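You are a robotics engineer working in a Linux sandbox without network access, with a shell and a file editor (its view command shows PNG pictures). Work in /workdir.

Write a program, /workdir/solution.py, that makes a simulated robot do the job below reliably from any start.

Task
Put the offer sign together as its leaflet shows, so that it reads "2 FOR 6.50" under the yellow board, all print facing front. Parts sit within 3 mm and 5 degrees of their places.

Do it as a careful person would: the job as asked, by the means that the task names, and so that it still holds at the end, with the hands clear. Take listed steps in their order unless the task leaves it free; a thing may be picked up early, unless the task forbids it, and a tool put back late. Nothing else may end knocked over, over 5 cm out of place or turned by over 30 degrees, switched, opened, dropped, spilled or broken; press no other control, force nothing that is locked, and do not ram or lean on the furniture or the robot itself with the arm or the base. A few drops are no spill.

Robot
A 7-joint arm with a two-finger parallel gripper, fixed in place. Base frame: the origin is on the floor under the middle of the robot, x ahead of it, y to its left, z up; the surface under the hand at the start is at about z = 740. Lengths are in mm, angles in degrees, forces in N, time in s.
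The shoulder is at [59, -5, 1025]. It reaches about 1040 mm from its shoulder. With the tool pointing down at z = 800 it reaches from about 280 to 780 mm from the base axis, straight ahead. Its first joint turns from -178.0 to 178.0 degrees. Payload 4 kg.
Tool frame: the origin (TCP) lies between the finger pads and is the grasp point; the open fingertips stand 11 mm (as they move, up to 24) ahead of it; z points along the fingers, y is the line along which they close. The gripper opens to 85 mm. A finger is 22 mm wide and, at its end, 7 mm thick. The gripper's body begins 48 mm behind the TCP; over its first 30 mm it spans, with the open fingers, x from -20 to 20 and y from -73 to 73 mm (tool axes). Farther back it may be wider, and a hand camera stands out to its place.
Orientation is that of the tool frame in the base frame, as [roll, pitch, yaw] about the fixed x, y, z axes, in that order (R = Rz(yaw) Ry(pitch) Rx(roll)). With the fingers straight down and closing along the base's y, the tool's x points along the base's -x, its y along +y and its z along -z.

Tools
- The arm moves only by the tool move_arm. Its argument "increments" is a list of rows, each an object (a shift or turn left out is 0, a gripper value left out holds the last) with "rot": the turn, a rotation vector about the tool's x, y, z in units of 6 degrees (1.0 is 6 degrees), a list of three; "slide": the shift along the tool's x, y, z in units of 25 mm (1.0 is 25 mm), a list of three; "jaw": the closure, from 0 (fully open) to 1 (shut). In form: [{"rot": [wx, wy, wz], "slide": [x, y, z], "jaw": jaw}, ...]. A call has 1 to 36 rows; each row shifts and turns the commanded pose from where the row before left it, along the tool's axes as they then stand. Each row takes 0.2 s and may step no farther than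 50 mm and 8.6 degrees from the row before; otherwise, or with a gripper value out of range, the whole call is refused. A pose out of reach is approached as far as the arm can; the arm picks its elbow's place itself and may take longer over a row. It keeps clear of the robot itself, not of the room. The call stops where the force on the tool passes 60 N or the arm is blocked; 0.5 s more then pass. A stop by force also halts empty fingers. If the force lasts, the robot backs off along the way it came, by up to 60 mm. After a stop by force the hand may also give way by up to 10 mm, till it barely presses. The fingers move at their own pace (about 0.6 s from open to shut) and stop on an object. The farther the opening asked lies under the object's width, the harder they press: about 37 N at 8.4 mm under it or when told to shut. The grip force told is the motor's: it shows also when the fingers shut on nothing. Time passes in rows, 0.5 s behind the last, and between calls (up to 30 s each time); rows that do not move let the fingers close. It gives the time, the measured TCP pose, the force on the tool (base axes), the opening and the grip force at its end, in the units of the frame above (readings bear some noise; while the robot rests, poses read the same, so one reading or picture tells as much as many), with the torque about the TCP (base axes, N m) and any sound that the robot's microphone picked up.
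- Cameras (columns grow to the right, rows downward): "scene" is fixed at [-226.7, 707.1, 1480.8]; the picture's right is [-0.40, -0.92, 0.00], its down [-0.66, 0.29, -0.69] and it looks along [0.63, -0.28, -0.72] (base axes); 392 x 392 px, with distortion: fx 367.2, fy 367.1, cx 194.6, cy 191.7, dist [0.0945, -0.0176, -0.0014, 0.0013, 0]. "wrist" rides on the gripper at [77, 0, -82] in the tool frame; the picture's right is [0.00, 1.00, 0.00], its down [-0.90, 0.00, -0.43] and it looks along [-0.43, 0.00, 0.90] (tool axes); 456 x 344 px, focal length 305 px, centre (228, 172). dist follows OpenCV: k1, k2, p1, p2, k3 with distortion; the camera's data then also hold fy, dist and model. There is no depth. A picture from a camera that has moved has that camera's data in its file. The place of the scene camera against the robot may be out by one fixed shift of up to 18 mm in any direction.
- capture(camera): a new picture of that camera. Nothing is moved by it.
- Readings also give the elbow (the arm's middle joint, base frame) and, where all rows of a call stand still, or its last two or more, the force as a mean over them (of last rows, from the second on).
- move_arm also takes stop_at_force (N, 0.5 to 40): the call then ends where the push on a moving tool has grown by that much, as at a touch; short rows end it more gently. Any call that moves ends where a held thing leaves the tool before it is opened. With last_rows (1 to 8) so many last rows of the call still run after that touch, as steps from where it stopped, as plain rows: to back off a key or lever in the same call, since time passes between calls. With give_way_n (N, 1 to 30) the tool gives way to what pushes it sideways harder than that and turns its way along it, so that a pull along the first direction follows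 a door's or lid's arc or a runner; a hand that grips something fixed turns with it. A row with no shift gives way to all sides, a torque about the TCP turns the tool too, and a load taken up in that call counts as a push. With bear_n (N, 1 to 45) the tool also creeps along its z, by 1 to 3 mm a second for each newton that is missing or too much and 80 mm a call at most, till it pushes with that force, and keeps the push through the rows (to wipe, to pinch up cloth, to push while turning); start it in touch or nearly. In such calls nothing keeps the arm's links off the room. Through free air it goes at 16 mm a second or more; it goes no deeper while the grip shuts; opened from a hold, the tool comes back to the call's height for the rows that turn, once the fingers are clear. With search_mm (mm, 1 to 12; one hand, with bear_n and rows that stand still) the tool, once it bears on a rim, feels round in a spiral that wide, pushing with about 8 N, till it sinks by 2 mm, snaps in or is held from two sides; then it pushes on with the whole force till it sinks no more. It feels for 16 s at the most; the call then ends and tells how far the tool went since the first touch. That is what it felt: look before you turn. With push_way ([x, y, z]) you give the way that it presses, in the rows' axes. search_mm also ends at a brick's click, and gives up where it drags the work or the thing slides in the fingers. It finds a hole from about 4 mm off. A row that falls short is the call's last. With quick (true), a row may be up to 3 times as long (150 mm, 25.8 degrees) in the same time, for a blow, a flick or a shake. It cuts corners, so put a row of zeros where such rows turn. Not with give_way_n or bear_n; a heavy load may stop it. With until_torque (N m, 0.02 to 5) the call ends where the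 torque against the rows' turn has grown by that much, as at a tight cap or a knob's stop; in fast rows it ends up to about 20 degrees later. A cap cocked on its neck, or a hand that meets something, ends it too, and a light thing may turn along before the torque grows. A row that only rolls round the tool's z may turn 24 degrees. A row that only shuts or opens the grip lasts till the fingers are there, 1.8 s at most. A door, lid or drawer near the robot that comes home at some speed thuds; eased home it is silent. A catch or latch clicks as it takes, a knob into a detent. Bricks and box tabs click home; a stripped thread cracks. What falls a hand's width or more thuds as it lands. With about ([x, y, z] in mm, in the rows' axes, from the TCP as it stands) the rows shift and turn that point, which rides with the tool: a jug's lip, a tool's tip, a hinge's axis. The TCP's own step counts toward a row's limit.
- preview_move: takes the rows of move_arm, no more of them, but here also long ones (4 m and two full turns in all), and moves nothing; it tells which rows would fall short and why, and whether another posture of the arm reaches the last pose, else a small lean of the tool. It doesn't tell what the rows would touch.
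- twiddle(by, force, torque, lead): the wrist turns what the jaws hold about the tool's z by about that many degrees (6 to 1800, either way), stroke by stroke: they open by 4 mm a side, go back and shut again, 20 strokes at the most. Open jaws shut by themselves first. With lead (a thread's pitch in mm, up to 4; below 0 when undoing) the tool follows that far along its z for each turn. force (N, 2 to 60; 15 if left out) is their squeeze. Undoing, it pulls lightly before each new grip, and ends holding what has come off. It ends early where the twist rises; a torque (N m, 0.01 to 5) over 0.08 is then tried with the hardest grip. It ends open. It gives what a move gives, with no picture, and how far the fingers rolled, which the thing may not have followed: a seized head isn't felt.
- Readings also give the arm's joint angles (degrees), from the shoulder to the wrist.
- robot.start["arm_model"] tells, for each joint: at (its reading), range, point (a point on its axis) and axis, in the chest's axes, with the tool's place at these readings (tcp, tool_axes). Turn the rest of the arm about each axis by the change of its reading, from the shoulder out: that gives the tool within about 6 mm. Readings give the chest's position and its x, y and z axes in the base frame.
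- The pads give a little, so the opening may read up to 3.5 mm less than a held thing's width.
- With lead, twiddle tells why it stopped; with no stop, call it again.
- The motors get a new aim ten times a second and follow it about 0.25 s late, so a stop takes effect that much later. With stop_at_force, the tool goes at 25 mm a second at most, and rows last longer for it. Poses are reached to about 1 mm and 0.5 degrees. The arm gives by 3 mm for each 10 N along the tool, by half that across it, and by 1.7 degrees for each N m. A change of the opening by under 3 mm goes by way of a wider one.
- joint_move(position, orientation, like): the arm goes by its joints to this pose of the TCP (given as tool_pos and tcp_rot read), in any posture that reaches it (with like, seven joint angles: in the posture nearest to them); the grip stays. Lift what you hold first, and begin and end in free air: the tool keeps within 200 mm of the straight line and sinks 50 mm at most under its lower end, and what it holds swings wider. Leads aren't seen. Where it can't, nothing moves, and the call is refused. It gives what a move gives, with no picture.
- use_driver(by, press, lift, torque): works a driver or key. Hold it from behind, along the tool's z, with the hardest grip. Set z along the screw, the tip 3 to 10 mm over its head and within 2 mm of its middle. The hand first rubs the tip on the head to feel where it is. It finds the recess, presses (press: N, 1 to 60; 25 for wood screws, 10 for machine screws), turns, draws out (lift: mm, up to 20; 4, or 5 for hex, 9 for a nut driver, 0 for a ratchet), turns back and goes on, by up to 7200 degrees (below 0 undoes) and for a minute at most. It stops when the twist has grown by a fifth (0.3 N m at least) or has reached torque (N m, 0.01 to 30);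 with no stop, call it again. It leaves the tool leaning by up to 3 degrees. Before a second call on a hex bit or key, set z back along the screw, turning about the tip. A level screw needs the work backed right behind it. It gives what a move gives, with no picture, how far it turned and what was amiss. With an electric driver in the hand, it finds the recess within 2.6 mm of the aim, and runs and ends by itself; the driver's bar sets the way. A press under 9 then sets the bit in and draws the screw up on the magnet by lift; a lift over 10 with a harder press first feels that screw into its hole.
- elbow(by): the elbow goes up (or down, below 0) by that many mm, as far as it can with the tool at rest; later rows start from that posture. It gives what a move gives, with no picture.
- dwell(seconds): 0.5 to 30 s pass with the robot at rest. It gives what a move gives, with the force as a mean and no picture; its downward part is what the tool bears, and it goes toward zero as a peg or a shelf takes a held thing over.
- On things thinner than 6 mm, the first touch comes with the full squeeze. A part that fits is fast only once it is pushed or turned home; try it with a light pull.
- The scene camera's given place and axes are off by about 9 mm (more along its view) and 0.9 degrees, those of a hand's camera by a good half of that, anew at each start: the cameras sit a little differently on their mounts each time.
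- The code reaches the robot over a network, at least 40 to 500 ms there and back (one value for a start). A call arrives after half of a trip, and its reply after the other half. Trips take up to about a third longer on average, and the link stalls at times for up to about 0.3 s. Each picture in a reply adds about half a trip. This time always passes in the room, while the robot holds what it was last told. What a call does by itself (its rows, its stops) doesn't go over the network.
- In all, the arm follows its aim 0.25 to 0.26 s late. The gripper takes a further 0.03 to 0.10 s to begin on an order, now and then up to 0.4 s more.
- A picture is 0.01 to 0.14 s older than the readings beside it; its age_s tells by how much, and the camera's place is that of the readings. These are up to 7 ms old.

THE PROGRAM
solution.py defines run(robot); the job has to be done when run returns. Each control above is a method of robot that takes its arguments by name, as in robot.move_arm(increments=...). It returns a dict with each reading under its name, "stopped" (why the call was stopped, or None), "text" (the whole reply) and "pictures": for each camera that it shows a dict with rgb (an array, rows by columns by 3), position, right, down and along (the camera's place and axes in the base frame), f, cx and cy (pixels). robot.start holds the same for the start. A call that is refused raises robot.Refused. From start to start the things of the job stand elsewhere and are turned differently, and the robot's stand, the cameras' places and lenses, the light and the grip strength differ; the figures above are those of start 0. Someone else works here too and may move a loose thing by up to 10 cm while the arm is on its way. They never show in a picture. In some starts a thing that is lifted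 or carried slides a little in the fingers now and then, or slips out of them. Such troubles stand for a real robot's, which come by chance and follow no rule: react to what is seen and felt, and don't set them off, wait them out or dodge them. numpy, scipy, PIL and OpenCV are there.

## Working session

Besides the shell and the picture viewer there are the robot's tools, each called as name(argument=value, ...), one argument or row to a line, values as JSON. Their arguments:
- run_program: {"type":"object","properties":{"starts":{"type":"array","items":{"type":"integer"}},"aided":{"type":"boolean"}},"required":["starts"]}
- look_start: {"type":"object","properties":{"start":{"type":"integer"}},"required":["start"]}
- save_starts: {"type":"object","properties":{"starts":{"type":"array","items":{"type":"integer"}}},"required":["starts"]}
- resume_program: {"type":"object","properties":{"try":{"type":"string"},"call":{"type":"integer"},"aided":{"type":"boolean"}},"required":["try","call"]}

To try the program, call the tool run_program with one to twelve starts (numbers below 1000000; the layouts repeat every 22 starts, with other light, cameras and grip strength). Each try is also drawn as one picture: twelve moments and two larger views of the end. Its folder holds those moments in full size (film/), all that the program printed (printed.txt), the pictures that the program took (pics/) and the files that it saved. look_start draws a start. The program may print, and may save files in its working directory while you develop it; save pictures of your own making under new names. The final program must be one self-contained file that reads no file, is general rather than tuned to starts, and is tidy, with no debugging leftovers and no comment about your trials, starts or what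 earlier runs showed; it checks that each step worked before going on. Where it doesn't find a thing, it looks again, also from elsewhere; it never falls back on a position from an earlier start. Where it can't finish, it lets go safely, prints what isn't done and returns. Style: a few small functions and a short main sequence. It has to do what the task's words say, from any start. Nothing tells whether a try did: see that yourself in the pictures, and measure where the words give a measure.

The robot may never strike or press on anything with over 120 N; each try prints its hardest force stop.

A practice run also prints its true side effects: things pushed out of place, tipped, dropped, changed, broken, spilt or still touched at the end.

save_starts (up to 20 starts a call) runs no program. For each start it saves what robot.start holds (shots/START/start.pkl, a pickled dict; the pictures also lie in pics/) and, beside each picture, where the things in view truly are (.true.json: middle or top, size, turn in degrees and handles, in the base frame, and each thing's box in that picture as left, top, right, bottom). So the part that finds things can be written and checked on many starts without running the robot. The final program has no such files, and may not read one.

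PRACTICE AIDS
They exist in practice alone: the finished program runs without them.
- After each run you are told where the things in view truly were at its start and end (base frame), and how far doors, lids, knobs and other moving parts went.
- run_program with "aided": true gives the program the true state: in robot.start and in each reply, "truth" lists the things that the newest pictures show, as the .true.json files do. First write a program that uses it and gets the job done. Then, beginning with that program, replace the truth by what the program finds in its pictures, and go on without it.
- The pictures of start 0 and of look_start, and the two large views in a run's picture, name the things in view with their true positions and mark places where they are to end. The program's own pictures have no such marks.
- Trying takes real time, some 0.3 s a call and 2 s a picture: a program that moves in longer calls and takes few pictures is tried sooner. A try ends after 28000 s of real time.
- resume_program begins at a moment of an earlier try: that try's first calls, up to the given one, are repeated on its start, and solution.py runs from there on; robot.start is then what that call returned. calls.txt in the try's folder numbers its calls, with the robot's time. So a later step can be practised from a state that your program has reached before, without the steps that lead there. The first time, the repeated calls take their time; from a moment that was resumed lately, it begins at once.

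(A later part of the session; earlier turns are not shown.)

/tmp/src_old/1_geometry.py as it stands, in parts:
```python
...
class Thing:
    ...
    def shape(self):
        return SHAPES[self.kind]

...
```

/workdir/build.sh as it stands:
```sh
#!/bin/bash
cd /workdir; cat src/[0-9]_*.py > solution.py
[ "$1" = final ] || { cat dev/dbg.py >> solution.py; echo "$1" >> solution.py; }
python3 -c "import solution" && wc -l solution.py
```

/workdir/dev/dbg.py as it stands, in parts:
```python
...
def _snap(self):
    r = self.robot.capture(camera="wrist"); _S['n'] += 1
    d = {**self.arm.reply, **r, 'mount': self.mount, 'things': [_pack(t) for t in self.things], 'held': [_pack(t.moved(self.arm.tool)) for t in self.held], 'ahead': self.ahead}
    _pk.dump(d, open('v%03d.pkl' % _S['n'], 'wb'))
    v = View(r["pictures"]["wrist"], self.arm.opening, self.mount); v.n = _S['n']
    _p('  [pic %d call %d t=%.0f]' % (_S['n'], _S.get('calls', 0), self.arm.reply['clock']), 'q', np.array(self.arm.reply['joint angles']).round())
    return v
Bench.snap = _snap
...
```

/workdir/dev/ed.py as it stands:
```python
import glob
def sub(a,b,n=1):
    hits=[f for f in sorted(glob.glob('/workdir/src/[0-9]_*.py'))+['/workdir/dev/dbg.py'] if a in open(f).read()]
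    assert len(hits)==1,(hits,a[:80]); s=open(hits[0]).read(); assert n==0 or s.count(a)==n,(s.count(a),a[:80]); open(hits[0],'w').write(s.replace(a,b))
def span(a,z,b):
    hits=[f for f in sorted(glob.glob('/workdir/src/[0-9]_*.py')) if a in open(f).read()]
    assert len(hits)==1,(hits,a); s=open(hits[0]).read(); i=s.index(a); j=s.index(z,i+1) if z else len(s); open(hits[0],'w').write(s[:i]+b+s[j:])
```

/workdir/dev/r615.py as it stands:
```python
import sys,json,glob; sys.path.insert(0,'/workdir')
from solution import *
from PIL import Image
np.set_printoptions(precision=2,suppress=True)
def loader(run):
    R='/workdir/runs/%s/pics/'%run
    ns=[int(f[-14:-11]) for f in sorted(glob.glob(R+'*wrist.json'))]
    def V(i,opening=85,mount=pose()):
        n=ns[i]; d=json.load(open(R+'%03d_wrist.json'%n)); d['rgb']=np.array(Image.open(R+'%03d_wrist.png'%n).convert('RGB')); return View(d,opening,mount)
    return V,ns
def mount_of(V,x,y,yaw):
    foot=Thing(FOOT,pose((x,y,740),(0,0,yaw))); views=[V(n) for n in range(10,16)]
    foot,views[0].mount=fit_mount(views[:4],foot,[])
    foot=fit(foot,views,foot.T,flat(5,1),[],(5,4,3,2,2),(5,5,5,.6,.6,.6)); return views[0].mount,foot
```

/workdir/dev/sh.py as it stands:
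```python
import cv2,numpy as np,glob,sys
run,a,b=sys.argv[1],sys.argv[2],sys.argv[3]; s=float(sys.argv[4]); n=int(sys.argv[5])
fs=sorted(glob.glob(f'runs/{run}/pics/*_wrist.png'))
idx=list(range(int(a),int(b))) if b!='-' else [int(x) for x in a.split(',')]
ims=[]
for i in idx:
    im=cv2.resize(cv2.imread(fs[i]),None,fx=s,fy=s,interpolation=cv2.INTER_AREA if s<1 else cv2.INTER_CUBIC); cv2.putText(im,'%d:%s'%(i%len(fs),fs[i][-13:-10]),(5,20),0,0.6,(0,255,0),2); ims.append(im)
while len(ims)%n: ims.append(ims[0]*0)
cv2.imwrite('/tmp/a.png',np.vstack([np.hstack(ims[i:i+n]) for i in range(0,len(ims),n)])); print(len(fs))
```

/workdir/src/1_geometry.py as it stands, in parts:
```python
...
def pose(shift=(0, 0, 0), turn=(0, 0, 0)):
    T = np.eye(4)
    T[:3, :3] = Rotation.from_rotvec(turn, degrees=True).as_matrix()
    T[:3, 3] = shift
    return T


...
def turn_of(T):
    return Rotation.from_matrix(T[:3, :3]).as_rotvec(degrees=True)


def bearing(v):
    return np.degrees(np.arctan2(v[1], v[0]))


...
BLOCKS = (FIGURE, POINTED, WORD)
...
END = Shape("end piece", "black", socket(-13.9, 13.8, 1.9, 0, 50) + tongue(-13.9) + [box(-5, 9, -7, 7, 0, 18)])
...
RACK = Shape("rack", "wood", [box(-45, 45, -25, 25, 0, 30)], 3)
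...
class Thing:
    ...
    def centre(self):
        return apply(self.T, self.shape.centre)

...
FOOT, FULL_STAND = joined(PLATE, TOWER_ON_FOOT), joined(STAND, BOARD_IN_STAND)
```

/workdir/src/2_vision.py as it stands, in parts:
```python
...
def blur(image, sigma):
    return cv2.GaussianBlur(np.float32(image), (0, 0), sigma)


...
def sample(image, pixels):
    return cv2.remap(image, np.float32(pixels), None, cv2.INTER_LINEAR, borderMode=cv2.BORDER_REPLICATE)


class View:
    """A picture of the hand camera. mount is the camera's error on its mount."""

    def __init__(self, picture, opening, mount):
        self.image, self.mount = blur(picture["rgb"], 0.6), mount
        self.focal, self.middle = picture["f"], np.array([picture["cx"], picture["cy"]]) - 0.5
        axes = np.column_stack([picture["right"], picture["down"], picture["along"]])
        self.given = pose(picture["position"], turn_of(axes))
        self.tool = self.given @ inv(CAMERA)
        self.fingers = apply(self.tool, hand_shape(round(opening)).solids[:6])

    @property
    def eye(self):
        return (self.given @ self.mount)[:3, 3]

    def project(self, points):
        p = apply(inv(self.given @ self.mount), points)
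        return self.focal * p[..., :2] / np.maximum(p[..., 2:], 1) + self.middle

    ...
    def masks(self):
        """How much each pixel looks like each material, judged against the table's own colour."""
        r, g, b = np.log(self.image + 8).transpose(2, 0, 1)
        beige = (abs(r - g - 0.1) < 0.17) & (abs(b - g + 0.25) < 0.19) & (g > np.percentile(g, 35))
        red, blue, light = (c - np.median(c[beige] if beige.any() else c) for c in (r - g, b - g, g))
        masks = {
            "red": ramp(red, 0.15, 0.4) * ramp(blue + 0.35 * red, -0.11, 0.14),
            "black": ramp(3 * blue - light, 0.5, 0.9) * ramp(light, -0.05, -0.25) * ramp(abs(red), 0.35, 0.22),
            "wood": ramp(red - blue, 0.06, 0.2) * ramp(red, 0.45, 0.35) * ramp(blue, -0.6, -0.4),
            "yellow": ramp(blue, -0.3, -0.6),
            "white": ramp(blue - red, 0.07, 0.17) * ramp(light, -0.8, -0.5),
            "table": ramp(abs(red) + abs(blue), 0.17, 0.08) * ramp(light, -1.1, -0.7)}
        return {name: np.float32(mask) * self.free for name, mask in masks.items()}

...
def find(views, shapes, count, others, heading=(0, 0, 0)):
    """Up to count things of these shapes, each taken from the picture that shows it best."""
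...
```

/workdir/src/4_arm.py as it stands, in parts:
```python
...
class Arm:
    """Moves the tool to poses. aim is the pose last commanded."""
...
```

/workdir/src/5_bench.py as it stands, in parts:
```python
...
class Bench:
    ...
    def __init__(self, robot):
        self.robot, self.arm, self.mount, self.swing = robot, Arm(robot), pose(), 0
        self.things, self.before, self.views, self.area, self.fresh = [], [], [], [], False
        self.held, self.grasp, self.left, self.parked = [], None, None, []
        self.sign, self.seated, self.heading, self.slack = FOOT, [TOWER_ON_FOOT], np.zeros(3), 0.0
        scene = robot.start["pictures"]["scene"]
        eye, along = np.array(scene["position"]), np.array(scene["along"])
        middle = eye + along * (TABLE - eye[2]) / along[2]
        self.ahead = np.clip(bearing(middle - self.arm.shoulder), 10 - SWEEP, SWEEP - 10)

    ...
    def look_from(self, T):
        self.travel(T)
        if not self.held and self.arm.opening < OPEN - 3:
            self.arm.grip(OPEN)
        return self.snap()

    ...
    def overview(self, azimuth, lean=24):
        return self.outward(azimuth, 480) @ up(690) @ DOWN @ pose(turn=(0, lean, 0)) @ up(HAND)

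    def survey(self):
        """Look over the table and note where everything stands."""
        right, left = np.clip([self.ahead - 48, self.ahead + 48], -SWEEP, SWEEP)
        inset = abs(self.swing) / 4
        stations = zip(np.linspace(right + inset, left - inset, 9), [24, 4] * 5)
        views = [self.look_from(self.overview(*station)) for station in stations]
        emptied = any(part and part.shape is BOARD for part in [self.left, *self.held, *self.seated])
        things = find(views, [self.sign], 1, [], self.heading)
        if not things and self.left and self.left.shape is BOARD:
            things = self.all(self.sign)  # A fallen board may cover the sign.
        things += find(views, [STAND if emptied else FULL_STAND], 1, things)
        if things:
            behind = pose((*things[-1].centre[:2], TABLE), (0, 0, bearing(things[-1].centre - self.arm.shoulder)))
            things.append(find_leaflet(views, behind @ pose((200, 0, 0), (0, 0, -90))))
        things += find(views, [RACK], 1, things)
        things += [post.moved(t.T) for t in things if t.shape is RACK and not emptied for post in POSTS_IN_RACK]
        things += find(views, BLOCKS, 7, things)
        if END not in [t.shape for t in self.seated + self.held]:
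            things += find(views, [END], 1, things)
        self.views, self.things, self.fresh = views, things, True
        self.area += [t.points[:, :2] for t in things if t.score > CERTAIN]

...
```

View /tmp/a.png

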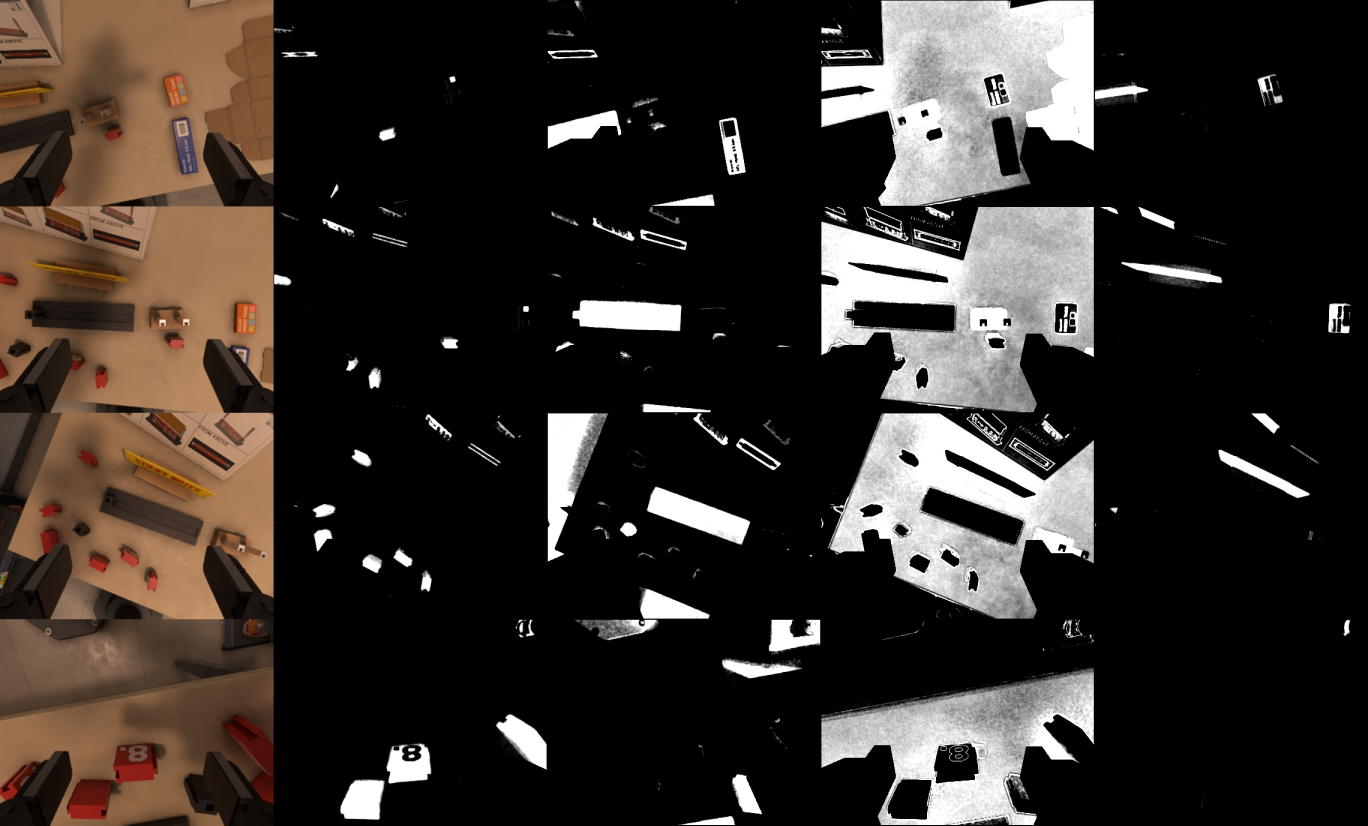

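```bash
cd /workdir && cat > dev/tint.py <<'EOF'
exec(open('/workdir/dev/r615.py').read())
out=[];seen=set()
for d in sorted(glob.glob('/workdir/runs/0[1-9]*_start*'),reverse=True):
    run=d.split('/')[-1]; st=run.split('start')[1]
    V,ns=loader(run)
    if len(ns)<60 or st in seen: continue
    seen.add(st)
    vs=[V(i) for i in range(1,10)]
    if min(v.eye[2] for v in vs)<1100: continue
    def chroma(im):
        r,g,b=np.log(im+8).transpose(2,0,1); return np.dstack([r-g,b-g,g])
    sh=np.array([59,-5]); az=bearing(vs[4].eye[:2]-sh)
    pts=np.array([[(*(sh+r*np.array([np.cos(np.radians(a)),np.sin(np.radians(a))])),740) for a in az+np.arange(-25,26,2)] for r in range(480,700,10)])
    c=np.median(np.vstack([sample(np.float32(chroma(v.image)),v.project(pts)).reshape(-1,3) for v in vs[4:5]]),0)
    c2=np.median(np.vstack([chroma(v.image)[86:258,114:342].reshape(-1,3) for v in vs[2:7]]),0)
    c3=np.median(np.vstack([chroma(v.image)[86:258,114:342].reshape(-1,3) for v in vs]),0)
    out.append((int(st),*c,*(c2-c)[:2],*(c3-c)[:2]))
o=np.array(out); print(len(o)); print(np.percentile(o[:,1:],[0,1,5,50,95,99,100],axis=0).round(3))
print(o[np.argsort(-o[:,1])[:6],:4]); print(o[np.argsort(-o[:,2])[:4],:4]); print(o[np.argsort(o[:,2])[:4],:4]);print(o[np.argsort(o[:,3])[:4],:4])
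np.save('/tmp/tint.npy',o)
EOF
python3 dev/tint.py
```

```text
167
[[-0.04 -0.33  4.43 -0.01 -0.01 -0.03 -0.01]
 [-0.01 -0.26  4.46 -0.01 -0.01 -0.02 -0.01]
 [ 0.02 -0.23  4.52 -0.01 -0.01 -0.01 -0.  ]
 [ 0.09 -0.17  4.72 -0.   -0.   -0.    0.  ]
 [ 0.13 -0.1   4.94  0.    0.01 -0.    0.02]
 [ 0.16 -0.08  5.06  0.    0.01  0.    0.04]
 [ 0.29 -0.04  5.08  0.    0.02  0.    0.06]]
[[615.     0.29  -0.33   4.59]
 [292.     0.17  -0.2    4.83]
 [330.     0.16  -0.22   4.67]
 [298.     0.16  -0.26   4.55]
 [305.     0.15  -0.25   4.63]
 [429.     0.14  -0.23   4.65]]
[[528.     0.07  -0.04   4.57]
 [521.    -0.04  -0.07   4.67]
 [277.     0.04  -0.08   5.02]
 [351.     0.09  -0.09   4.69]]
[[615.     0.29  -0.33   4.59]
 [290.     0.13  -0.26   4.73]
 [298.     0.16  -0.26   4.55]
 [346.     0.11  -0.26   5.07]]
[[293.     0.09  -0.19   4.43]
 [239.     0.1   -0.15   4.44]
 [303.     0.11  -0.19   4.47]
 [421.     0.12  -0.19   4.47]]
```

```bash
cd /workdir && python3 - <<'EOF'
exec(open('dev/ed.py').read())
sub('''class View:
    """A picture of the hand camera. mount is the camera's error on its mount."""

    def __init__(self, picture, opening, mount):
        self.image, self.mount = blur(picture["rgb"], 0.6), mount
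''','''def tones(image):
    """Redness, blueness and lightness, as logarithms."""
    r, g, b = np.log(image + 8).transpose(2, 0, 1)
    return r - g, b - g, g


def table_tint(views):
    """The tones that fill most of the middle of these pictures."""
    rows, columns = np.array(views[0].image.shape[:2]) // 4
    return np.median([tones(view.image[rows:-rows, columns:-columns]) for view in views], axis=(0, 2, 3))


class View:
    """A picture of the hand camera. mount is the camera's error on its mount; tint is how the table looks to it."""

    def __init__(self, picture, opening, mount, tint):
        self.image, self.mount, self.tint = blur(picture["rgb"], 0.6), mount, tint
''')
sub('''        r, g, b = np.log(self.image + 8).transpose(2, 0, 1)
        beige = (abs(r - g - 0.1) < 0.17) & (abs(b - g + 0.25) < 0.19) & (g > np.percentile(g, 35))
        red, blue, light = (c - np.median(c[beige] if beige.any() else c) for c in (r - g, b - g, g))
''','''        red, blue, light = tones(self.image) - self.tint[:, None, None]
        beige = (abs(red) < 0.17) & (abs(blue + 0.08) < 0.19) & (light > np.percentile(light, 35))
        red, blue, light = (c - np.median(c[beige]) if beige.any() else c for c in (red, blue, light))
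''')
sub('''["pictures"]["wrist"], self.arm.opening, self.mount)

''','''["pictures"]["wrist"], self.arm.opening, self.mount, self.tint)

''')
sub('''self.arm.opening, self.mount); v.n''','''self.arm.opening, self.mount, self.tint); v.n''')
sub("""'mount': self.mount,""","""'mount': self.mount, 'tint': self.tint,""")
sub('''        self.robot, self.arm, self.mount, self.swing = robot, Arm(robot), pose(), 0
''','''        self.robot, self.arm, self.mount, self.tint, self.swing = robot, Arm(robot), pose(), None, 0
''')
sub('''        views = [self.look_from(self.overview(*station)) for station in stations]
''','''        views = [self.look_from(self.overview(*station)) for station in stations]
        self.tint = table_tint(views[2:-2])
        for view in views:
            view.tint = self.tint
''')
EOF
./build.sh final; sed -i 's/return View(d,opening,mount)/return View(d,opening,mount,tint[0])/; s/^    return V,ns/    tint=[None]; tint[0]=table_tint([V(i) for i in range(3,8)]) if len(ns)>9 else None\n    return V,ns/' dev/r615.py
python3 - <<'EOF'
exec(open('/workdir/dev/r615.py').read())
V,ns=loader('044_start615'); M,foot=mount_of(V,336,561,-42); print(M[:3,3],turn_of(M),foot.score,foot.T[:3,3])
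views=[V(i,85,M) for i in range(16,25)]; th=[]
for sh,n in ([FOOT],1),([FULL_STAND],1),([RACK],1),(BLOCKS,7),([END],1): th+=find(views,sh,n,th)
print([(t.shape.name,t.centre.round()[:2].tolist(),round(float(t.score),2)) for t in th])
EOF
python3 dev/sh.py 044_start608 -4,-3,-2,-1 - 0.8 4; cp /tmp/a.png /tmp/b.png; python3 dev/sh.py 044_start607 -28,-25,-22,-19 - 0.8 4; python3 -c "
import cv2,numpy as np; cv2.imwrite('/tmp/a.png',np.vstack([cv2.imread('/tmp/b.png'),cv2.imread('/tmp/a.png')]))"
```

```text
1480 solution.py
[ 0.4   3.71 -0.68] [-0.15 -0.39 -0.41] 0.6882300290885451 [335.97 561.53 740.  ]
[('foot', [336.0, 561.0], 0.78), ('stand', [410.0, 644.0], 0.73), ('rack', [507.0, 410.0], 0.73), ('block', [270.0, 403.0], 0.84), ('block', [156.0, 501.0], 0.82), ('block', [241.0, 481.0], 0.8), ('block', [482.0, 352.0], 0.8), ('block', [94.0, 677.0], 0.8), ('block', [239.0, 765.0], 0.8), ('block', [59.0, 603.0], 0.79), ('end piece', [150.0, 598.0], 0.75)]
176
177
```

View /tmp/a.png

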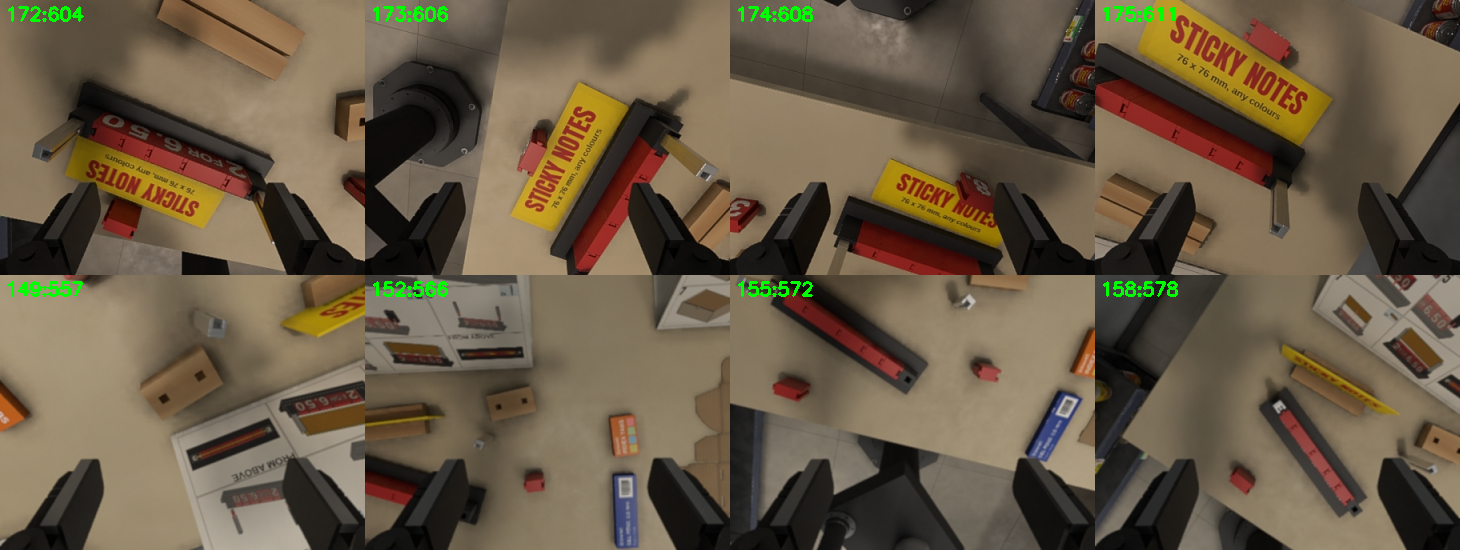

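```bash
cd /workdir && wc -l src/*.py && cat src/6_job.py
```

```text
  272 src/1_geometry.py
  327 src/2_vision.py
   59 src/3_print.py
  114 src/4_arm.py
  159 src/5_bench.py
  549 src/6_job.py
 1480 total

# ---------------------------------------------------------------- finding the next part

def placed(bench, step):
    """The step's part as it is to end."""
    return Thing(step.shape, bench.the(bench.sign).T @ step.place if step.mates else step.place)


def inspect(bench, thing):
    """Measure a standing block or end piece from close by, if need be from two sides, and read its print."""
    shapes, others = BLOCKS if thing.shape in BLOCKS else [END], bench.around(thing)
    for side in bearing(-thing.T[:, 1]) + np.array([0, 160]):
        view = bench.look_at(thing.centre, side + np.array([-20, 20, -45, 45]), (35, 25, 17, 0, -20), 220)
        seen = explain(view, shapes, view.project(thing.centre), others)
        seen.score = view.support(seen, others) * coloured([view], seen)
        if seen.score > SURE:
            seen = seen if thing.shape is END else read_block(view, seen)
            break
    if seen.score < SURE and thing.score > CERTAIN and not bench.fresh:
        raise Trouble(f"the {thing.shape.name} is not where it was")
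    bench.update(thing, seen)
    return seen


def locate_block(bench, step):
    unread = [t for t in bench.all(*BLOCKS) if t.text in (None, step.name)]
    for block in sorted(unread, key=lambda t: (not t.text, t.shape is not step.shape, bearing(t.centre))):
        for _ in range(2):
            block = block if block.text else inspect(bench, block)
        if block.text == step.name:
            return block


def locate_end(bench, step):
    for end in bench.all(END):
        end = inspect(bench, end)
        if end.score > SURE:
            return end


def track_post(view, post, span, others):
    """Measure a standing post, and which way its groove faces."""
    seen = best(track(view, post.turned(spin(yaw)), span, others, post.T @ up(15)) for yaw in range(0, 360, 90))
    return read_post([view], seen)


def locate_post(bench, step):
    rack = bench.the(RACK)
    side = bearing(rack.centre - bench.arm.shoulder)
    view = bench.look_at(rack.centre + (0, 0, 50), side + np.array([150, -150]), away=250)
    rack = bench.measure(view, rack, flat(5, 3))
    posts = [track_post(view, post.moved(rack.T), (0.6, 0.6, 0, 2, 2, 4), [rack]) for post in POSTS_IN_RACK]
    bench.things = bench.around(*bench.all(POST)) + [post for post in posts if post.score > SURE]
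    return next(iter(bench.all(POST)), None)


def locate_board(bench, step):
    full = bench.the(FULL_STAND)
    view = bench.look_at(full.centre, [bench.near_side(full)], away=330)
    full = bench.measure(view, full, flat(5, 2))
    stand = Thing(STAND, full.T)
    board = track(view, BOARD_IN_STAND.moved(full.T), (5, 0.5, 0, 2, 0, 0.3), [stand], full.T @ up(14))
    board = read_board(view, board)
    bench.update(full, stand, board)
    return board


def look_at_place(bench, step):
    """Two pictures of the part's place. The row of blocks has play, so the foot is also measured by itself."""
    sign, part, size, views = bench.the(bench.sign), placed(bench, step), step.shape.size.max(), []
    for side, slant, least in (bench.near_side(sign), 35, 1.65 * size), (bearing(sign.T[:, 0]), 15, 0):
        sides = side + np.array([0, 25, -25, 180])
        views.append(bench.look_at(part.centre, sides, (slant, slant - 10), max(190 + size / 2, least)))
    sign = bench.measure(views[1], sign, flat(8, 2), part.T, [part])
    if step.shape in (*BLOCKS, BOARD):
        others = [*bench.around(sign), *[t.moved(sign.T) for t in bench.seated[1:]], placed(bench, step)]
        sign.T = fit(Thing(FOOT, sign.T), views, part.T, flat(2, 1), others, (4, 3, 2)).T
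    return views


def ways_to_sit(step):
    """Poses in the joint: home or short of it; also a block outside its groove, a post turned, the board cocked."""
    ways = [up(z) for z in range(0, step.depth - 12, 4)]
    if step.shape is POST:
        return [T @ spin(yaw) for T in [*ways, pose((-2, 0, 0)), pose((2, 0, 0))] for yaw in range(0, 360, 90)]
    if step.shape is BOARD:
        return ways + [pose((-tilt * abs(tilt) / 24, 0, step.depth - 2 * abs(tilt)), (0, tilt, 0))
                       for tilt in np.r_[-21:-3, 4:22]]
    return ways + [pose((x, 0, z)) for x, z in product(range(-2, 20, 2), (0, 5))]


def locate_in_joint(bench, step):
    """The part, if it is seen wholly or partly in its joint."""
    views, place = look_at_place(bench, step), placed(bench, step).T
    part = best(fit(Thing(step.shape, place @ T), views, place @ pose(step.shape.centre), (2, 1, 2, 1, 1, 1),
                    bench.things, (4, 3, 2)) for T in ways_to_sit(step))
    if part.score > SURE:
        read = {BOARD: partial(read_board, views[0]), POST: partial(read_post, views)}.get(step.shape)
        bench.things.append(read(part) if read else part)
        return bench.things[-1]


def read_fallen(bench, views, part):
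    """Tell a fallen part's front from its back. A board that topples keeps its ends where they were."""
    views = sorted(views, key=lambda view: abs(facing(view, part)))
    if part.shape is BOARD:
        swapped = bench.left and part.T[:, 0] @ bench.left.T[:, 0] < 0
        return read_board(views[-1], part.turned(spin(180)) if swapped else part, DOWN)
    for view in views if part.shape in BLOCKS else ():
        part = read_block(view, part)
    return part


def doubtful(bench, shape):
    """Things noted as standing on the table that might really be the fallen part."""
    return [t for t in bench.all(*DOVETAILED) if t.shape.name == shape.name and not t.text
            and (t.score < CERTAIN or all(norm(t.centre - old.centre) > 8 for old in bench.before))]


def surroundings(bench, shape):
    """All other things, the sign as its single parts."""
    sign = bench.the(bench.sign)
    parts = [part.moved(sign.T) for part in [Thing(PLATE, pose()), *bench.seated]]
    return bench.around(sign, *doubtful(bench, shape)) + parts


def masks_of(views, shape, others):
    """Colour masks for a part that may lie behind the other things, or on those of another colour."""
    alike = [t for t in others if t.shape.colours[0] in shape.colours or t.shape is LEAFLET]
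    tall = [t for t in others if t.shape not in (PLATE, RACK, STAND)]
    return {view: np.maximum(colour_mask(view, shape, alike), colour_mask(view, shape, alike + tall)) for view in views}


def examine(bench, step, spot):
    """The part, however it lies, if pictures from four sides show it near this spot."""
    shape, others, side = step.shape, surroundings(bench, step.shape), bearing(spot - bench.arm.shoulder)
    views = [bench.look_at(spot, [side + turn], (35, 25, 12, 0), 190 + 0.7 * shape.size.max())
             for turn in (-135, -45, 45, 135)]
    part = read_fallen(bench, views, explain_fallen(masks_of(views, shape, others), shape, spot, others))
    right = part.text == step.name if part.text or shape in BLOCKS and part.upright else True
    if right and part.score > SURE and overlap(part, others) < 0.25 and (shape is POST or coloured(views, part)):
        same = [t for t in doubtful(bench, shape) if distance(t.centre[None], part.solids) < 10]
        bench.things = bench.around(*same) + [part]
        return part


def locate_fallen(bench, step):
    masks = masks_of(bench.views, step.shape, surroundings(bench, step.shape))
    for spot in patches(masks, step.shape, (bench.left or placed(bench, step)).centre)[:3]:
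        part = examine(bench, step, spot)
        if part:
            return part


def locate(bench, step):
    ways = [locate_fallen, step.locate] if bench.left else [step.locate, locate_fallen]
    for way in [locate_in_joint] + ways if bench.left and step.mates else ways:
        part = way(bench, step)
        if part:
            return part
    raise Trouble(f'the part "{step.name}" is not to be found')


# ---------------------------------------------------------------- handling

Grasp = namedtuple("Grasp", "T width cost")
Approach = namedtuple("Approach", "cost T opening")
Way = namedtuple("Way", "cost action")
BACK = up(-55)
SKEWS = list(product((0, -11, 11), (0, -15, 15, -30, 30), (0, -20, 20)))
ROLLS = [(0, roll, 0) for roll in (0, -9, 9, -15, 15, -30, 30)]  # A thin part squares itself between the pads.
SIDES = [spin(180), pose(), spin(90), spin(270), pose(turn=(90, 0, 0)), pose(turn=(-90, 0, 0))]


@lru_cache(None)
def grasps(shape):
    """Tool poses in the part's axes. The first is from its top, with the camera over its tongue."""
    points = {POST: [(0, 0, z) for z in (81, 50, 95, 15)], BOARD: [(x, 0, 54) for x in (0, -45, 45, -90, 90)]}
    points, found = points.get(shape, [(0, 0, 26)]), []
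    for point, side, lean, depth in product(points, SIDES, [*range(0, 360, 15), -9, 9], (6, 1, -3)):
        across = abs(side[:3, 1]) > 0.5
        width = TENON if point[2] < 20 else shape.size[across][0]
        if shape.size[across] < OPEN and depth + shape.size.min() / 2 > 2:
            tips = pose(np.where(across, shape.centre, point)) @ side @ DOWN @ pose(turn=(0, lean, 0)) @ up(depth)
            T = tips @ up(-fingertip(width))
            if distance(shape.points, hand_at(T, width).solids[4:]).min() > 0:
                found.append(Grasp(T, width, 1 + (6 - depth) / 10 + 0.3 * (not across[1]) + points.index(point) / 3))
    return found


def approach(bench, part, where, grasp, askew=False, lift=40):
    """The easiest way to this grasp with the part at that pose; its cost is infinite where there is none."""
    ways, pivot = [Approach(np.inf, None, None)], up(fingertip(grasp.width) - 12)
    for shift, roll, yaw in SKEWS if askew else ROLLS if grasp.width < 5 else SKEWS[:1]:
        T, skew = where @ grasp.T, abs(roll) + abs(yaw)
        if shift or skew:
            T = pose(shift * T[:3, 0] * (1, 1, 0)) @ T @ pivot @ pose(turn=(roll, 0, yaw)) @ inv(pivot)
        span = grasp.width + 0.55 * skew
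        if T[2, 2] > -0.45 or span > OPEN - 5:
            continue
        height = min(hand_at(T, span).height, hand_at(T, span + 9).height)
        if height > 0.1 and all(map(bench.arm.reaches, (T, T @ BACK, up(lift) @ T))):
            gap = bench.clearance([hand_at(on_way, span + 9) for on_way in (T, T @ up(-28), up(lift) @ T)], part)
            cost = grasp.cost + 6 * (1 + T[2, 2]) + (abs(shift) + skew) / 10 + ramp(gap, 12, 0) + ramp(height, 2, 0)
            ways += [Approach(cost, T, span + (9 if skew else np.clip(6 + gap, 9, 18)))] * int(gap > 1.5)
    return min(ways, key=lambda way: way.cost)


def free_spots(bench, part):
    """A few roomy, bare places amid the things seen on the table, and so away from its edge."""
    area = cv2.convexHull(np.float32(np.vstack(bench.area)))
    others = np.vstack([thing.points[:, :2] for thing in bench.things if thing is not part])
    patch = np.mgrid[-4:5, -4:5, :1].reshape(3, -1).T
    patch = patch[norm(patch, axis=1) < 4.2] * (part.shape.size.max() / 8 + 2)
    rated, spots = [], []
    for turn, radius in product(range(-45, 46, 3), range(400, 661, 20)):
        spot = bench.outward(bench.ahead + turn, radius)[:3, 3]
        margin, room = cv2.pointPolygonTest(area, tuple(spot[:2]), True), norm(others - spot[:2], axis=1).min()
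        bare, seen = np.sum([[sample(mask, view.project(spot + patch)[None]).sum()
                              for mask in (view.masks["table"], view.free)] for view in bench.views], 0)
        if margin > 25 and bare > 0.8 * seen and room > patch.max() + 5:
            rated.append((min(room, 100) + min(margin, 60) / 2 - norm(spot - part.centre) / 20, tuple(spot)))
    for _, spot in sorted(rated, reverse=True):
        if all(norm(other - spot) > 70 for other in spots):
            spots.append(np.array(spot))
    return spots[:4]


def attitudes(shape):
    """The turns with which the shape stands firmly, and those with which it lies."""
    lying = [(90, 0, 0), (-90, 0, 0), (0, 90, 0), (0, -90, 0)]
    return ([(0, 0, 0)], lying[:3]) if shape in DOVETAILED else ([], lying if shape is POST else lying[:2])


def rests(bench, part, turns):
    """Poses of the part on the table, tipped by each of these turns. The board lies overhanging the rack."""
    turns = [spin(yaw) @ pose(turn=turn) for turn, yaw in product(turns, range(0, 360, 30))]
    if part.shape is not BOARD:
        return [on_table(part.shape, spot, turn).T for spot, turn in product(free_spots(bench, part), turns)]
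    return [rack.T @ up(RACK.size[2] - TABLE) @ on_table(BOARD, turn[:3, 2] * (RACK.size / 2 - 10), turn).T
            for rack, turn in product(bench.all(RACK), turns)]


def easiest_rest(bench, part, grasp):
    goals = rests(bench, part, sum(attitudes(part.shape), []))
    costs = [approach(bench, part, goal, grasp).cost for goal in goals]
    if min(costs, default=np.inf) == np.inf:
        raise Trouble(f"there is no room to put the {part.shape.name} down")
    return goals[np.argmin(costs)]


def way_in(bench, step, part, grasp):
    """The easiest way to put the part in its place with this grasp. If that leaves it turned, it is taken again."""
    ways = [Way(np.inf, None)]
    if part.shape not in DOVETAILED or grasp is grasps(part.shape)[0] or not step.mates:
        for yaw in {POST: (0, 90, -90, 180), BOARD: (0, 180)}.get(part.shape, [0]):
            turned = step._replace(place=step.place @ spin(yaw))
            goal = placed(bench, turned).T
            cost = approach(bench, part, goal, grasp, lift=step.depth + HOVER).cost + 4 * bool(yaw)
            action = partial(insert, bench, turned) if step.mates else partial(set_aside, bench, step, goal)
            ways.append(Way(cost, action))
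    return min(ways, key=lambda way: way.cost)


def plan(bench, step, part, first):
    """Given the first cost of each grasp: which one to take, and whether to set the part in or down with it."""
    shape, stops = part.shape, []
    ways = [way_in(bench, step, part, grasp) for grasp in grasps(shape)]
    for turns in [], *attitudes(shape):
        for goal in rests(bench, part, turns) if turns else ():
            stops.append((goal, np.array([approach(bench, part, goal, grasp).cost for grasp in grasps(shape)])))
        for goal, costs in stops * 2:
            onward = min(costs + [way.cost for way in ways]) + norm(goal - part.T, axis=0) @ (0.1, 0, 0, 0.002)
            ways = [way if way.cost <= cost else Way(cost, partial(set_aside, bench, step, goal))
                    for way, cost in zip(ways, costs + onward)]
        total = np.add(first, [way.cost for way in ways])
        if total.min() < np.inf:
            return total.argmin(), ways[total.argmin()].action
    raise Trouble(f"the {shape.name} cannot be handled where it is")


def pick(bench, part, grasp, way):
    arm, aim = bench.arm, inv(part.T) @ way.T
    arm.grip(way.opening)
    bench.travel(way.T @ BACK)
    span = (0, 3, 0, 0, 0, 0.3) if part.shape is BOARD and part.upright else flat(3, 3)
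    part = bench.measure(bench.snap(), part, span, pose(part.centre) @ spin(bearing(part.T[:, 0])))
    arm.go(part.T @ aim, stop_at_force=4)
    arm.grip(0)
    if not grasp.width - 2.5 < arm.opening < way.opening - 4:
        raise Trouble(f"the fingers missed the {part.shape.name}")
    off = inv(arm.tool) @ part.T @ grasp.T
    bench.update(part)
    bench.held = [replace(part, T=pose(off[:3, 3] * (1, 0, 1), turn_of(off) * (0, 1, 0)) @ inv(grasp.T))]
    bench.grasp, bench.before, bench.fresh = grasp, list(bench.things), False


def take(bench, step, part):
    """Pick the part up and return what to do with it. Where it is hemmed in, it is taken askew and laid free."""
    choice = grasps(part.shape)
    ways = [approach(bench, part, part.T, grasp) for grasp in choice]
    if min(way.cost for way in ways) < np.inf:
        index, action = plan(bench, step, part, [way.cost for way in ways])
    else:
        ways = [approach(bench, part, part.T, grasp, askew=True) for grasp in choice]
        index = np.argmin([way.cost for way in ways])
        if ways[index].cost == np.inf:
            raise Trouble(f"the fingers cannot get at the {part.shape.name}")
        action = partial(set_aside, bench, step, easiest_rest(bench, part, choice[index]))
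    pick(bench, part, choice[index], ways[index])
    bench.arm.go(up(40) @ bench.arm.aim, stop_at_force=15)
    return action


def look_in_hand(bench):
    """Take a picture, and measure from it how the part now sits in the fingers."""
    if not bench.holding():
        raise Trouble("the part has slipped out of the fingers")
    view, tool, part = bench.snap(), bench.arm.tool, bench.held[0]
    if part.shape is not BOARD:
        seen = track(view, part.moved(tool), (10, 0.3, 16, 0.2, 6, 0.2), frame=tool)
        bench.held = [seen.moved(inv(tool)) if seen.score > 0.3 else part]
    return view


def release(bench):
    arm, width = bench.arm, bench.grasp.width
    bench.left = bench.held.pop().moved(arm.tool)
    arm.grip(width + np.clip(6 + bench.clearance([hand_at(arm.tool, width + 9)]), 9, 18))
    arm.go(arm.aim @ BACK, step=10)


def set_down(bench, goal, leeway):
    """Lower the held part till it touches, and let go if that is within leeway of the goal."""
    bench.travel(up(35) @ goal @ bench.grasp.T)
    look_in_hand(bench)
    bench.arm.move(up(-4) @ goal @ inv(bench.held[0].T), step=2, stop_at_force=3)
    if (bench.arm.tool @ bench.held[0].T - goal)[2, 3] > leeway:
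        raise Trouble("something is in the way on the table")
    release(bench)


def set_aside(bench, step, goal):
    """Put the held part down for a new grasp. Returns it if it lies; standing, it is found like any other."""
    set_down(bench, goal, leeway=40 if step.shape is BOARD else 14)
    if not bench.left.upright:
        return examine(bench, step, bench.left.centre)
    bench.parked.append(replace(bench.left, T=goal))
    bench.things, bench.left = bench.things + bench.parked[-1:], None


# ---------------------------------------------------------------- assembly

Step = namedtuple("Step", "name shape locate place mates depth")
WORDING = ("2", "FOR", "6.", "5", "0")
HOVER = 20


def leaflet_steps():
    """place is on the foot, mates are the parts that take this one, depth is how far it slides in."""
    x = -102.6
    for index, name in enumerate((*WORDING, "end piece")):
        shape = SHAPE_OF.get(name, END)
        half = shape.solids[..., 0].max()
        yield Step(name, shape, locate_end if shape is END else locate_block, pose((x + half, 0, 12)), [index], 50)
        x += 2 * half + 0.3
    yield Step("left post", POST, locate_post, pose((-118.9, 0, 32)), [0], 30)
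    yield Step("right post", POST, locate_post, pose((118.9, 0, 32), (0, 0, 180)), [6], 30)
    yield Step("board", BOARD, locate_board, up(74), [7, 8], 63)


def sight_joint(bench, step):
    """With the part over its joint: its seat on the foot, and its seat in its mates as they now stand."""
    aside = pose((70, 50, 0)) if step.shape is BOARD else pose()
    over = up(step.depth + HOVER) @ placed(bench, step).T @ inv(bench.held[0].T)
    over = min(over @ aside, over @ DOWN @ aside @ DOWN, key=lambda T: norm(bench.arm.wrist(T)))
    bench.travel(bench.arm.raised(over, 0))
    view = look_in_hand(bench)
    sign = bench.measure(view, bench.the(bench.sign), flat(4, 1.5), placed(bench, step).T)
    parts, shifts = [part.moved(sign.T) for part in bench.seated], []
    span = 3.5 if step.shape is POST else 0.5, 0.5, 0, 0, 0, 0
    for mate in [parts[index] for index in step.mates]:
        others = bench.around(sign) + [part for part in parts if part is not mate] + [Thing(PLATE, sign.T)]
        shifts.append(track(view, mate, span, others, sign.T).centre - mate.centre)
    place, shift, along = placed(bench, step).T, np.mean(shifts, axis=0), sign.T[:3, 0]
    return pose(along * (shift @ along - bench.slack)) @ place, pose(shift) @ place


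def on_track(arm, shape, mouth, seat):
    """A block that misses its groove is pushed along the row; a board that does is pushed aside and twisted."""
    if shape is BOARD:
        return abs(seat[:3, 1] @ arm.reply["ft_force"]) < 2 and abs(arm.reply["ft_torque"][2]) < 0.12
    return shape is POST or (arm.tool - mouth)[:, 3] @ seat[:, 0] < 1.7


def enter(bench, step):
    """Dab the held part on its joint, in a widening spiral, till it goes in. Returns its seat."""
    arm = bench.arm
    play, spread, depth, force = {POST: (0, (0.8, 0.8), 12, 4), BOARD: (0, (1.6, 0.5), 20, 2.5)}.get(
        step.shape, (0.5, (0.35, 0.35), 12, 4))
    for count in range(14):
        seat, joint = sight_joint(bench, step)
        x, y = spin(137.5 * count)[:2, 0] * np.sqrt(count) * spread
        mouth = joint @ pose((x + play, y, step.depth)) @ inv(bench.held[0].T)
        arm.go(up(HOVER - 2) @ mouth, step=10)
        if all(arm.move(up(z) @ mouth, step=pace, stop_at_force=force) for z, pace in ((4, 3), (-depth, 1.2))):
            if on_track(arm, step.shape, mouth, seat):
                return seat
        arm.go(up(HOVER) @ mouth, step=4)
    raise Trouble(f"the {step.shape.name} does not enter its joint")


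def insert(bench, step):
    """Slide the held part home, wiggling it if it catches, and let go. Returns the part as it is then seen."""
    def at(*offset):
        return seat @ pose(offset) @ inv(bench.held[0].T)

    arm, seat = bench.arm, enter(bench, step)
    arm.move(at(0, 0, 9), step=4, stop_at_force=10)
    arm.move(at(0, 0, -6), step=1.2, stop_at_force=8)
    for width in (2, 3):
        short = (arm.tool - at(0, 0, 0))[2, 3]
        if short > 2.5:
            wiggle = [at(x * width, y * width, short - 2.5) for x, y in ((0, 0), (-0.3, 1), (-0.6, -1), (0, 0))]
            arm.move(*wiggle, at(0, 0, -6), step=0.8, stop_at_force=12)
    release(bench)
    part = locate_in_joint(bench, step)
    return centre_board(bench, step, part) if part and step.shape is BOARD else part


def centre_board(bench, step, board):
    """The board has play between the posts: if it sits to one side, slide it to the middle."""
    along = board.T[:3, 0]
    shift = along * ((placed(bench, step).centre - board.centre) @ along)
    if norm(shift) < 1.4 or not in_place(bench, step, board.moved(pose(shift))):
        return board
    pick(bench, board, bench.grasp, Approach(0, board.T @ bench.grasp.T, 20))
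    bench.arm.move(pose(shift) @ bench.arm.aim, step=1, stop_at_force=3)
    release(bench)
    return locate_in_joint(bench, step)


def straighten_post(bench):
    """The board can lever the right post outward. Eases it back if it leans, and returns whether it did."""
    arm, sign = bench.arm, bench.the(bench.sign)
    *parts, home = [part.moved(sign.T) for part in bench.seated]
    view = bench.look_at(home.centre, bench.near_side(sign) + np.array([0, 25, -25, 180]), (35, 25), 240)
    post = track(view, home, (2.5, 0.5, 0, 0, 6, 0), bench.around(sign) + parts, home.T @ up(-20))
    back = home.T @ inv(post.T)
    if post.score < SURE or norm(post.centre - home.centre) < 2 or norm(turn_of(back)) < 1.5:
        return False
    way = min((approach(bench, sign, post.T, grasp) for grasp in grasps(POST)), key=lambda way: way.cost)
    if way.cost == np.inf:
        raise Trouble("the fingers cannot get at the leaning post")
    arm.grip(way.opening)
    bench.travel(way.T @ BACK)
    arm.go(way.T, stop_at_force=4)
    arm.grip(0)
    arm.move(up(-1) @ back @ arm.aim, step=1, stop_at_force=10)
    arm.grip(way.opening)
    arm.go(arm.aim @ BACK, step=10)
    return True


def in_place(bench, step, part):
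    """A spare need only stand as it did, or where someone else has put it."""
    place = placed(bench, step)
    shift, turn = norm(part.centre - place.centre), norm(turn_of(inv(place.T) @ part.T))
    if step.mates:
        return shift < 3 and turn < 5
    return part.upright and (turn < 22 if shift < 40 else all(norm(part.centre - t.centre) > 20 for t in bench.parked))


def bring(bench, step):
    """Handle the step's part till it is seen in its place."""
    part = None
    if bench.held:
        first = [0 if grasp is bench.grasp else np.inf for grasp in grasps(step.shape)]
        part = plan(bench, step, bench.held[0].moved(bench.arm.tool), first)[1]()
    for _ in range(6):
        part = part or locate(bench, step)
        if step.shape is BOARD and bench.left and straighten_post(bench):
            bench.things, part = bench.around(part), None
        elif in_place(bench, step, part):
            bench.grasp = bench.left = None
            return part
        else:
            part = take(bench, step, part)()
    raise Trouble(f"the {step.shape.name} does not stay in its place")


def set_in(bench, step):
    """Bring the part into its joint; from then on it belongs to the sign."""
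    part, sign = bring(bench, step), bench.the(bench.sign)
    bench.slack = (part.centre - placed(bench, step).centre) @ sign.T[:3, 0] * (step.shape in BLOCKS)
    bench.seated.append(Thing(step.shape, step.place))
    bench.sign = joined(PLATE, *bench.seated)
    bench.things = bench.around(sign, part) + [Thing(bench.sign, sign.T)]


def note_spares(bench):
    """Steps that stand the unused blocks back as they are now, should a falling part knock them over."""
    steps = [Step(text, SHAPE_OF[text], locate_block, None, [], 0) for text in SHAPE_OF if text not in WORDING]
    found = [(step, locate_block(bench, step)) for step in steps]
    return [step._replace(place=block.T) for step, block in found if block]


def back_off(bench):
    if not bench.holding():
        bench.arm.grip(bench.arm.opening + 10)
    bench.arm.move(bench.arm.raised(bench.arm.aim, max(bench.arm.aim[2, 3], TABLE + 150)), stop_at_force=15)


def persist(bench, action, *arguments):
    """Do the action; where it goes wrong, look at the table again, from other places, and retry."""
    for bench.swing in (0, 6, -12, 18, 24, 30):
        try:
            if bench.swing or not bench.things:
                back_off(bench)
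                bench.survey()
            return action(bench, *arguments)
        except (Trouble, bench.robot.Refused) as trouble:
            print(f"Setback: {trouble}.")
            last = trouble
    raise Trouble(last)


def withdraw(bench):
    """Put down whatever is still held, and take the hand clear."""
    if bench.holding():
        set_down(bench, easiest_rest(bench, bench.held[0].moved(bench.arm.tool), bench.grasp), leeway=40)
    bench.travel(bench.overview(bench.ahead))


def run(robot):
    bench, steps = Bench(robot), list(leaflet_steps())
    try:
        persist(bench, Bench.calibrate)
        steps += persist(bench, note_spares)
        while steps:
            persist(bench, set_in if steps[0].mates else bring, steps[0])
            steps.pop(0)
    except Trouble as trouble:
        undone = [step.name for step in steps if step.mates] or [f"spare {steps[0].name}"]
        print(f"Not in place: {undone}. Reason: {trouble}.")
    try:
        persist(bench, withdraw)
    except Trouble as trouble:
        print(f"The hand is not clear: {trouble}.")
```

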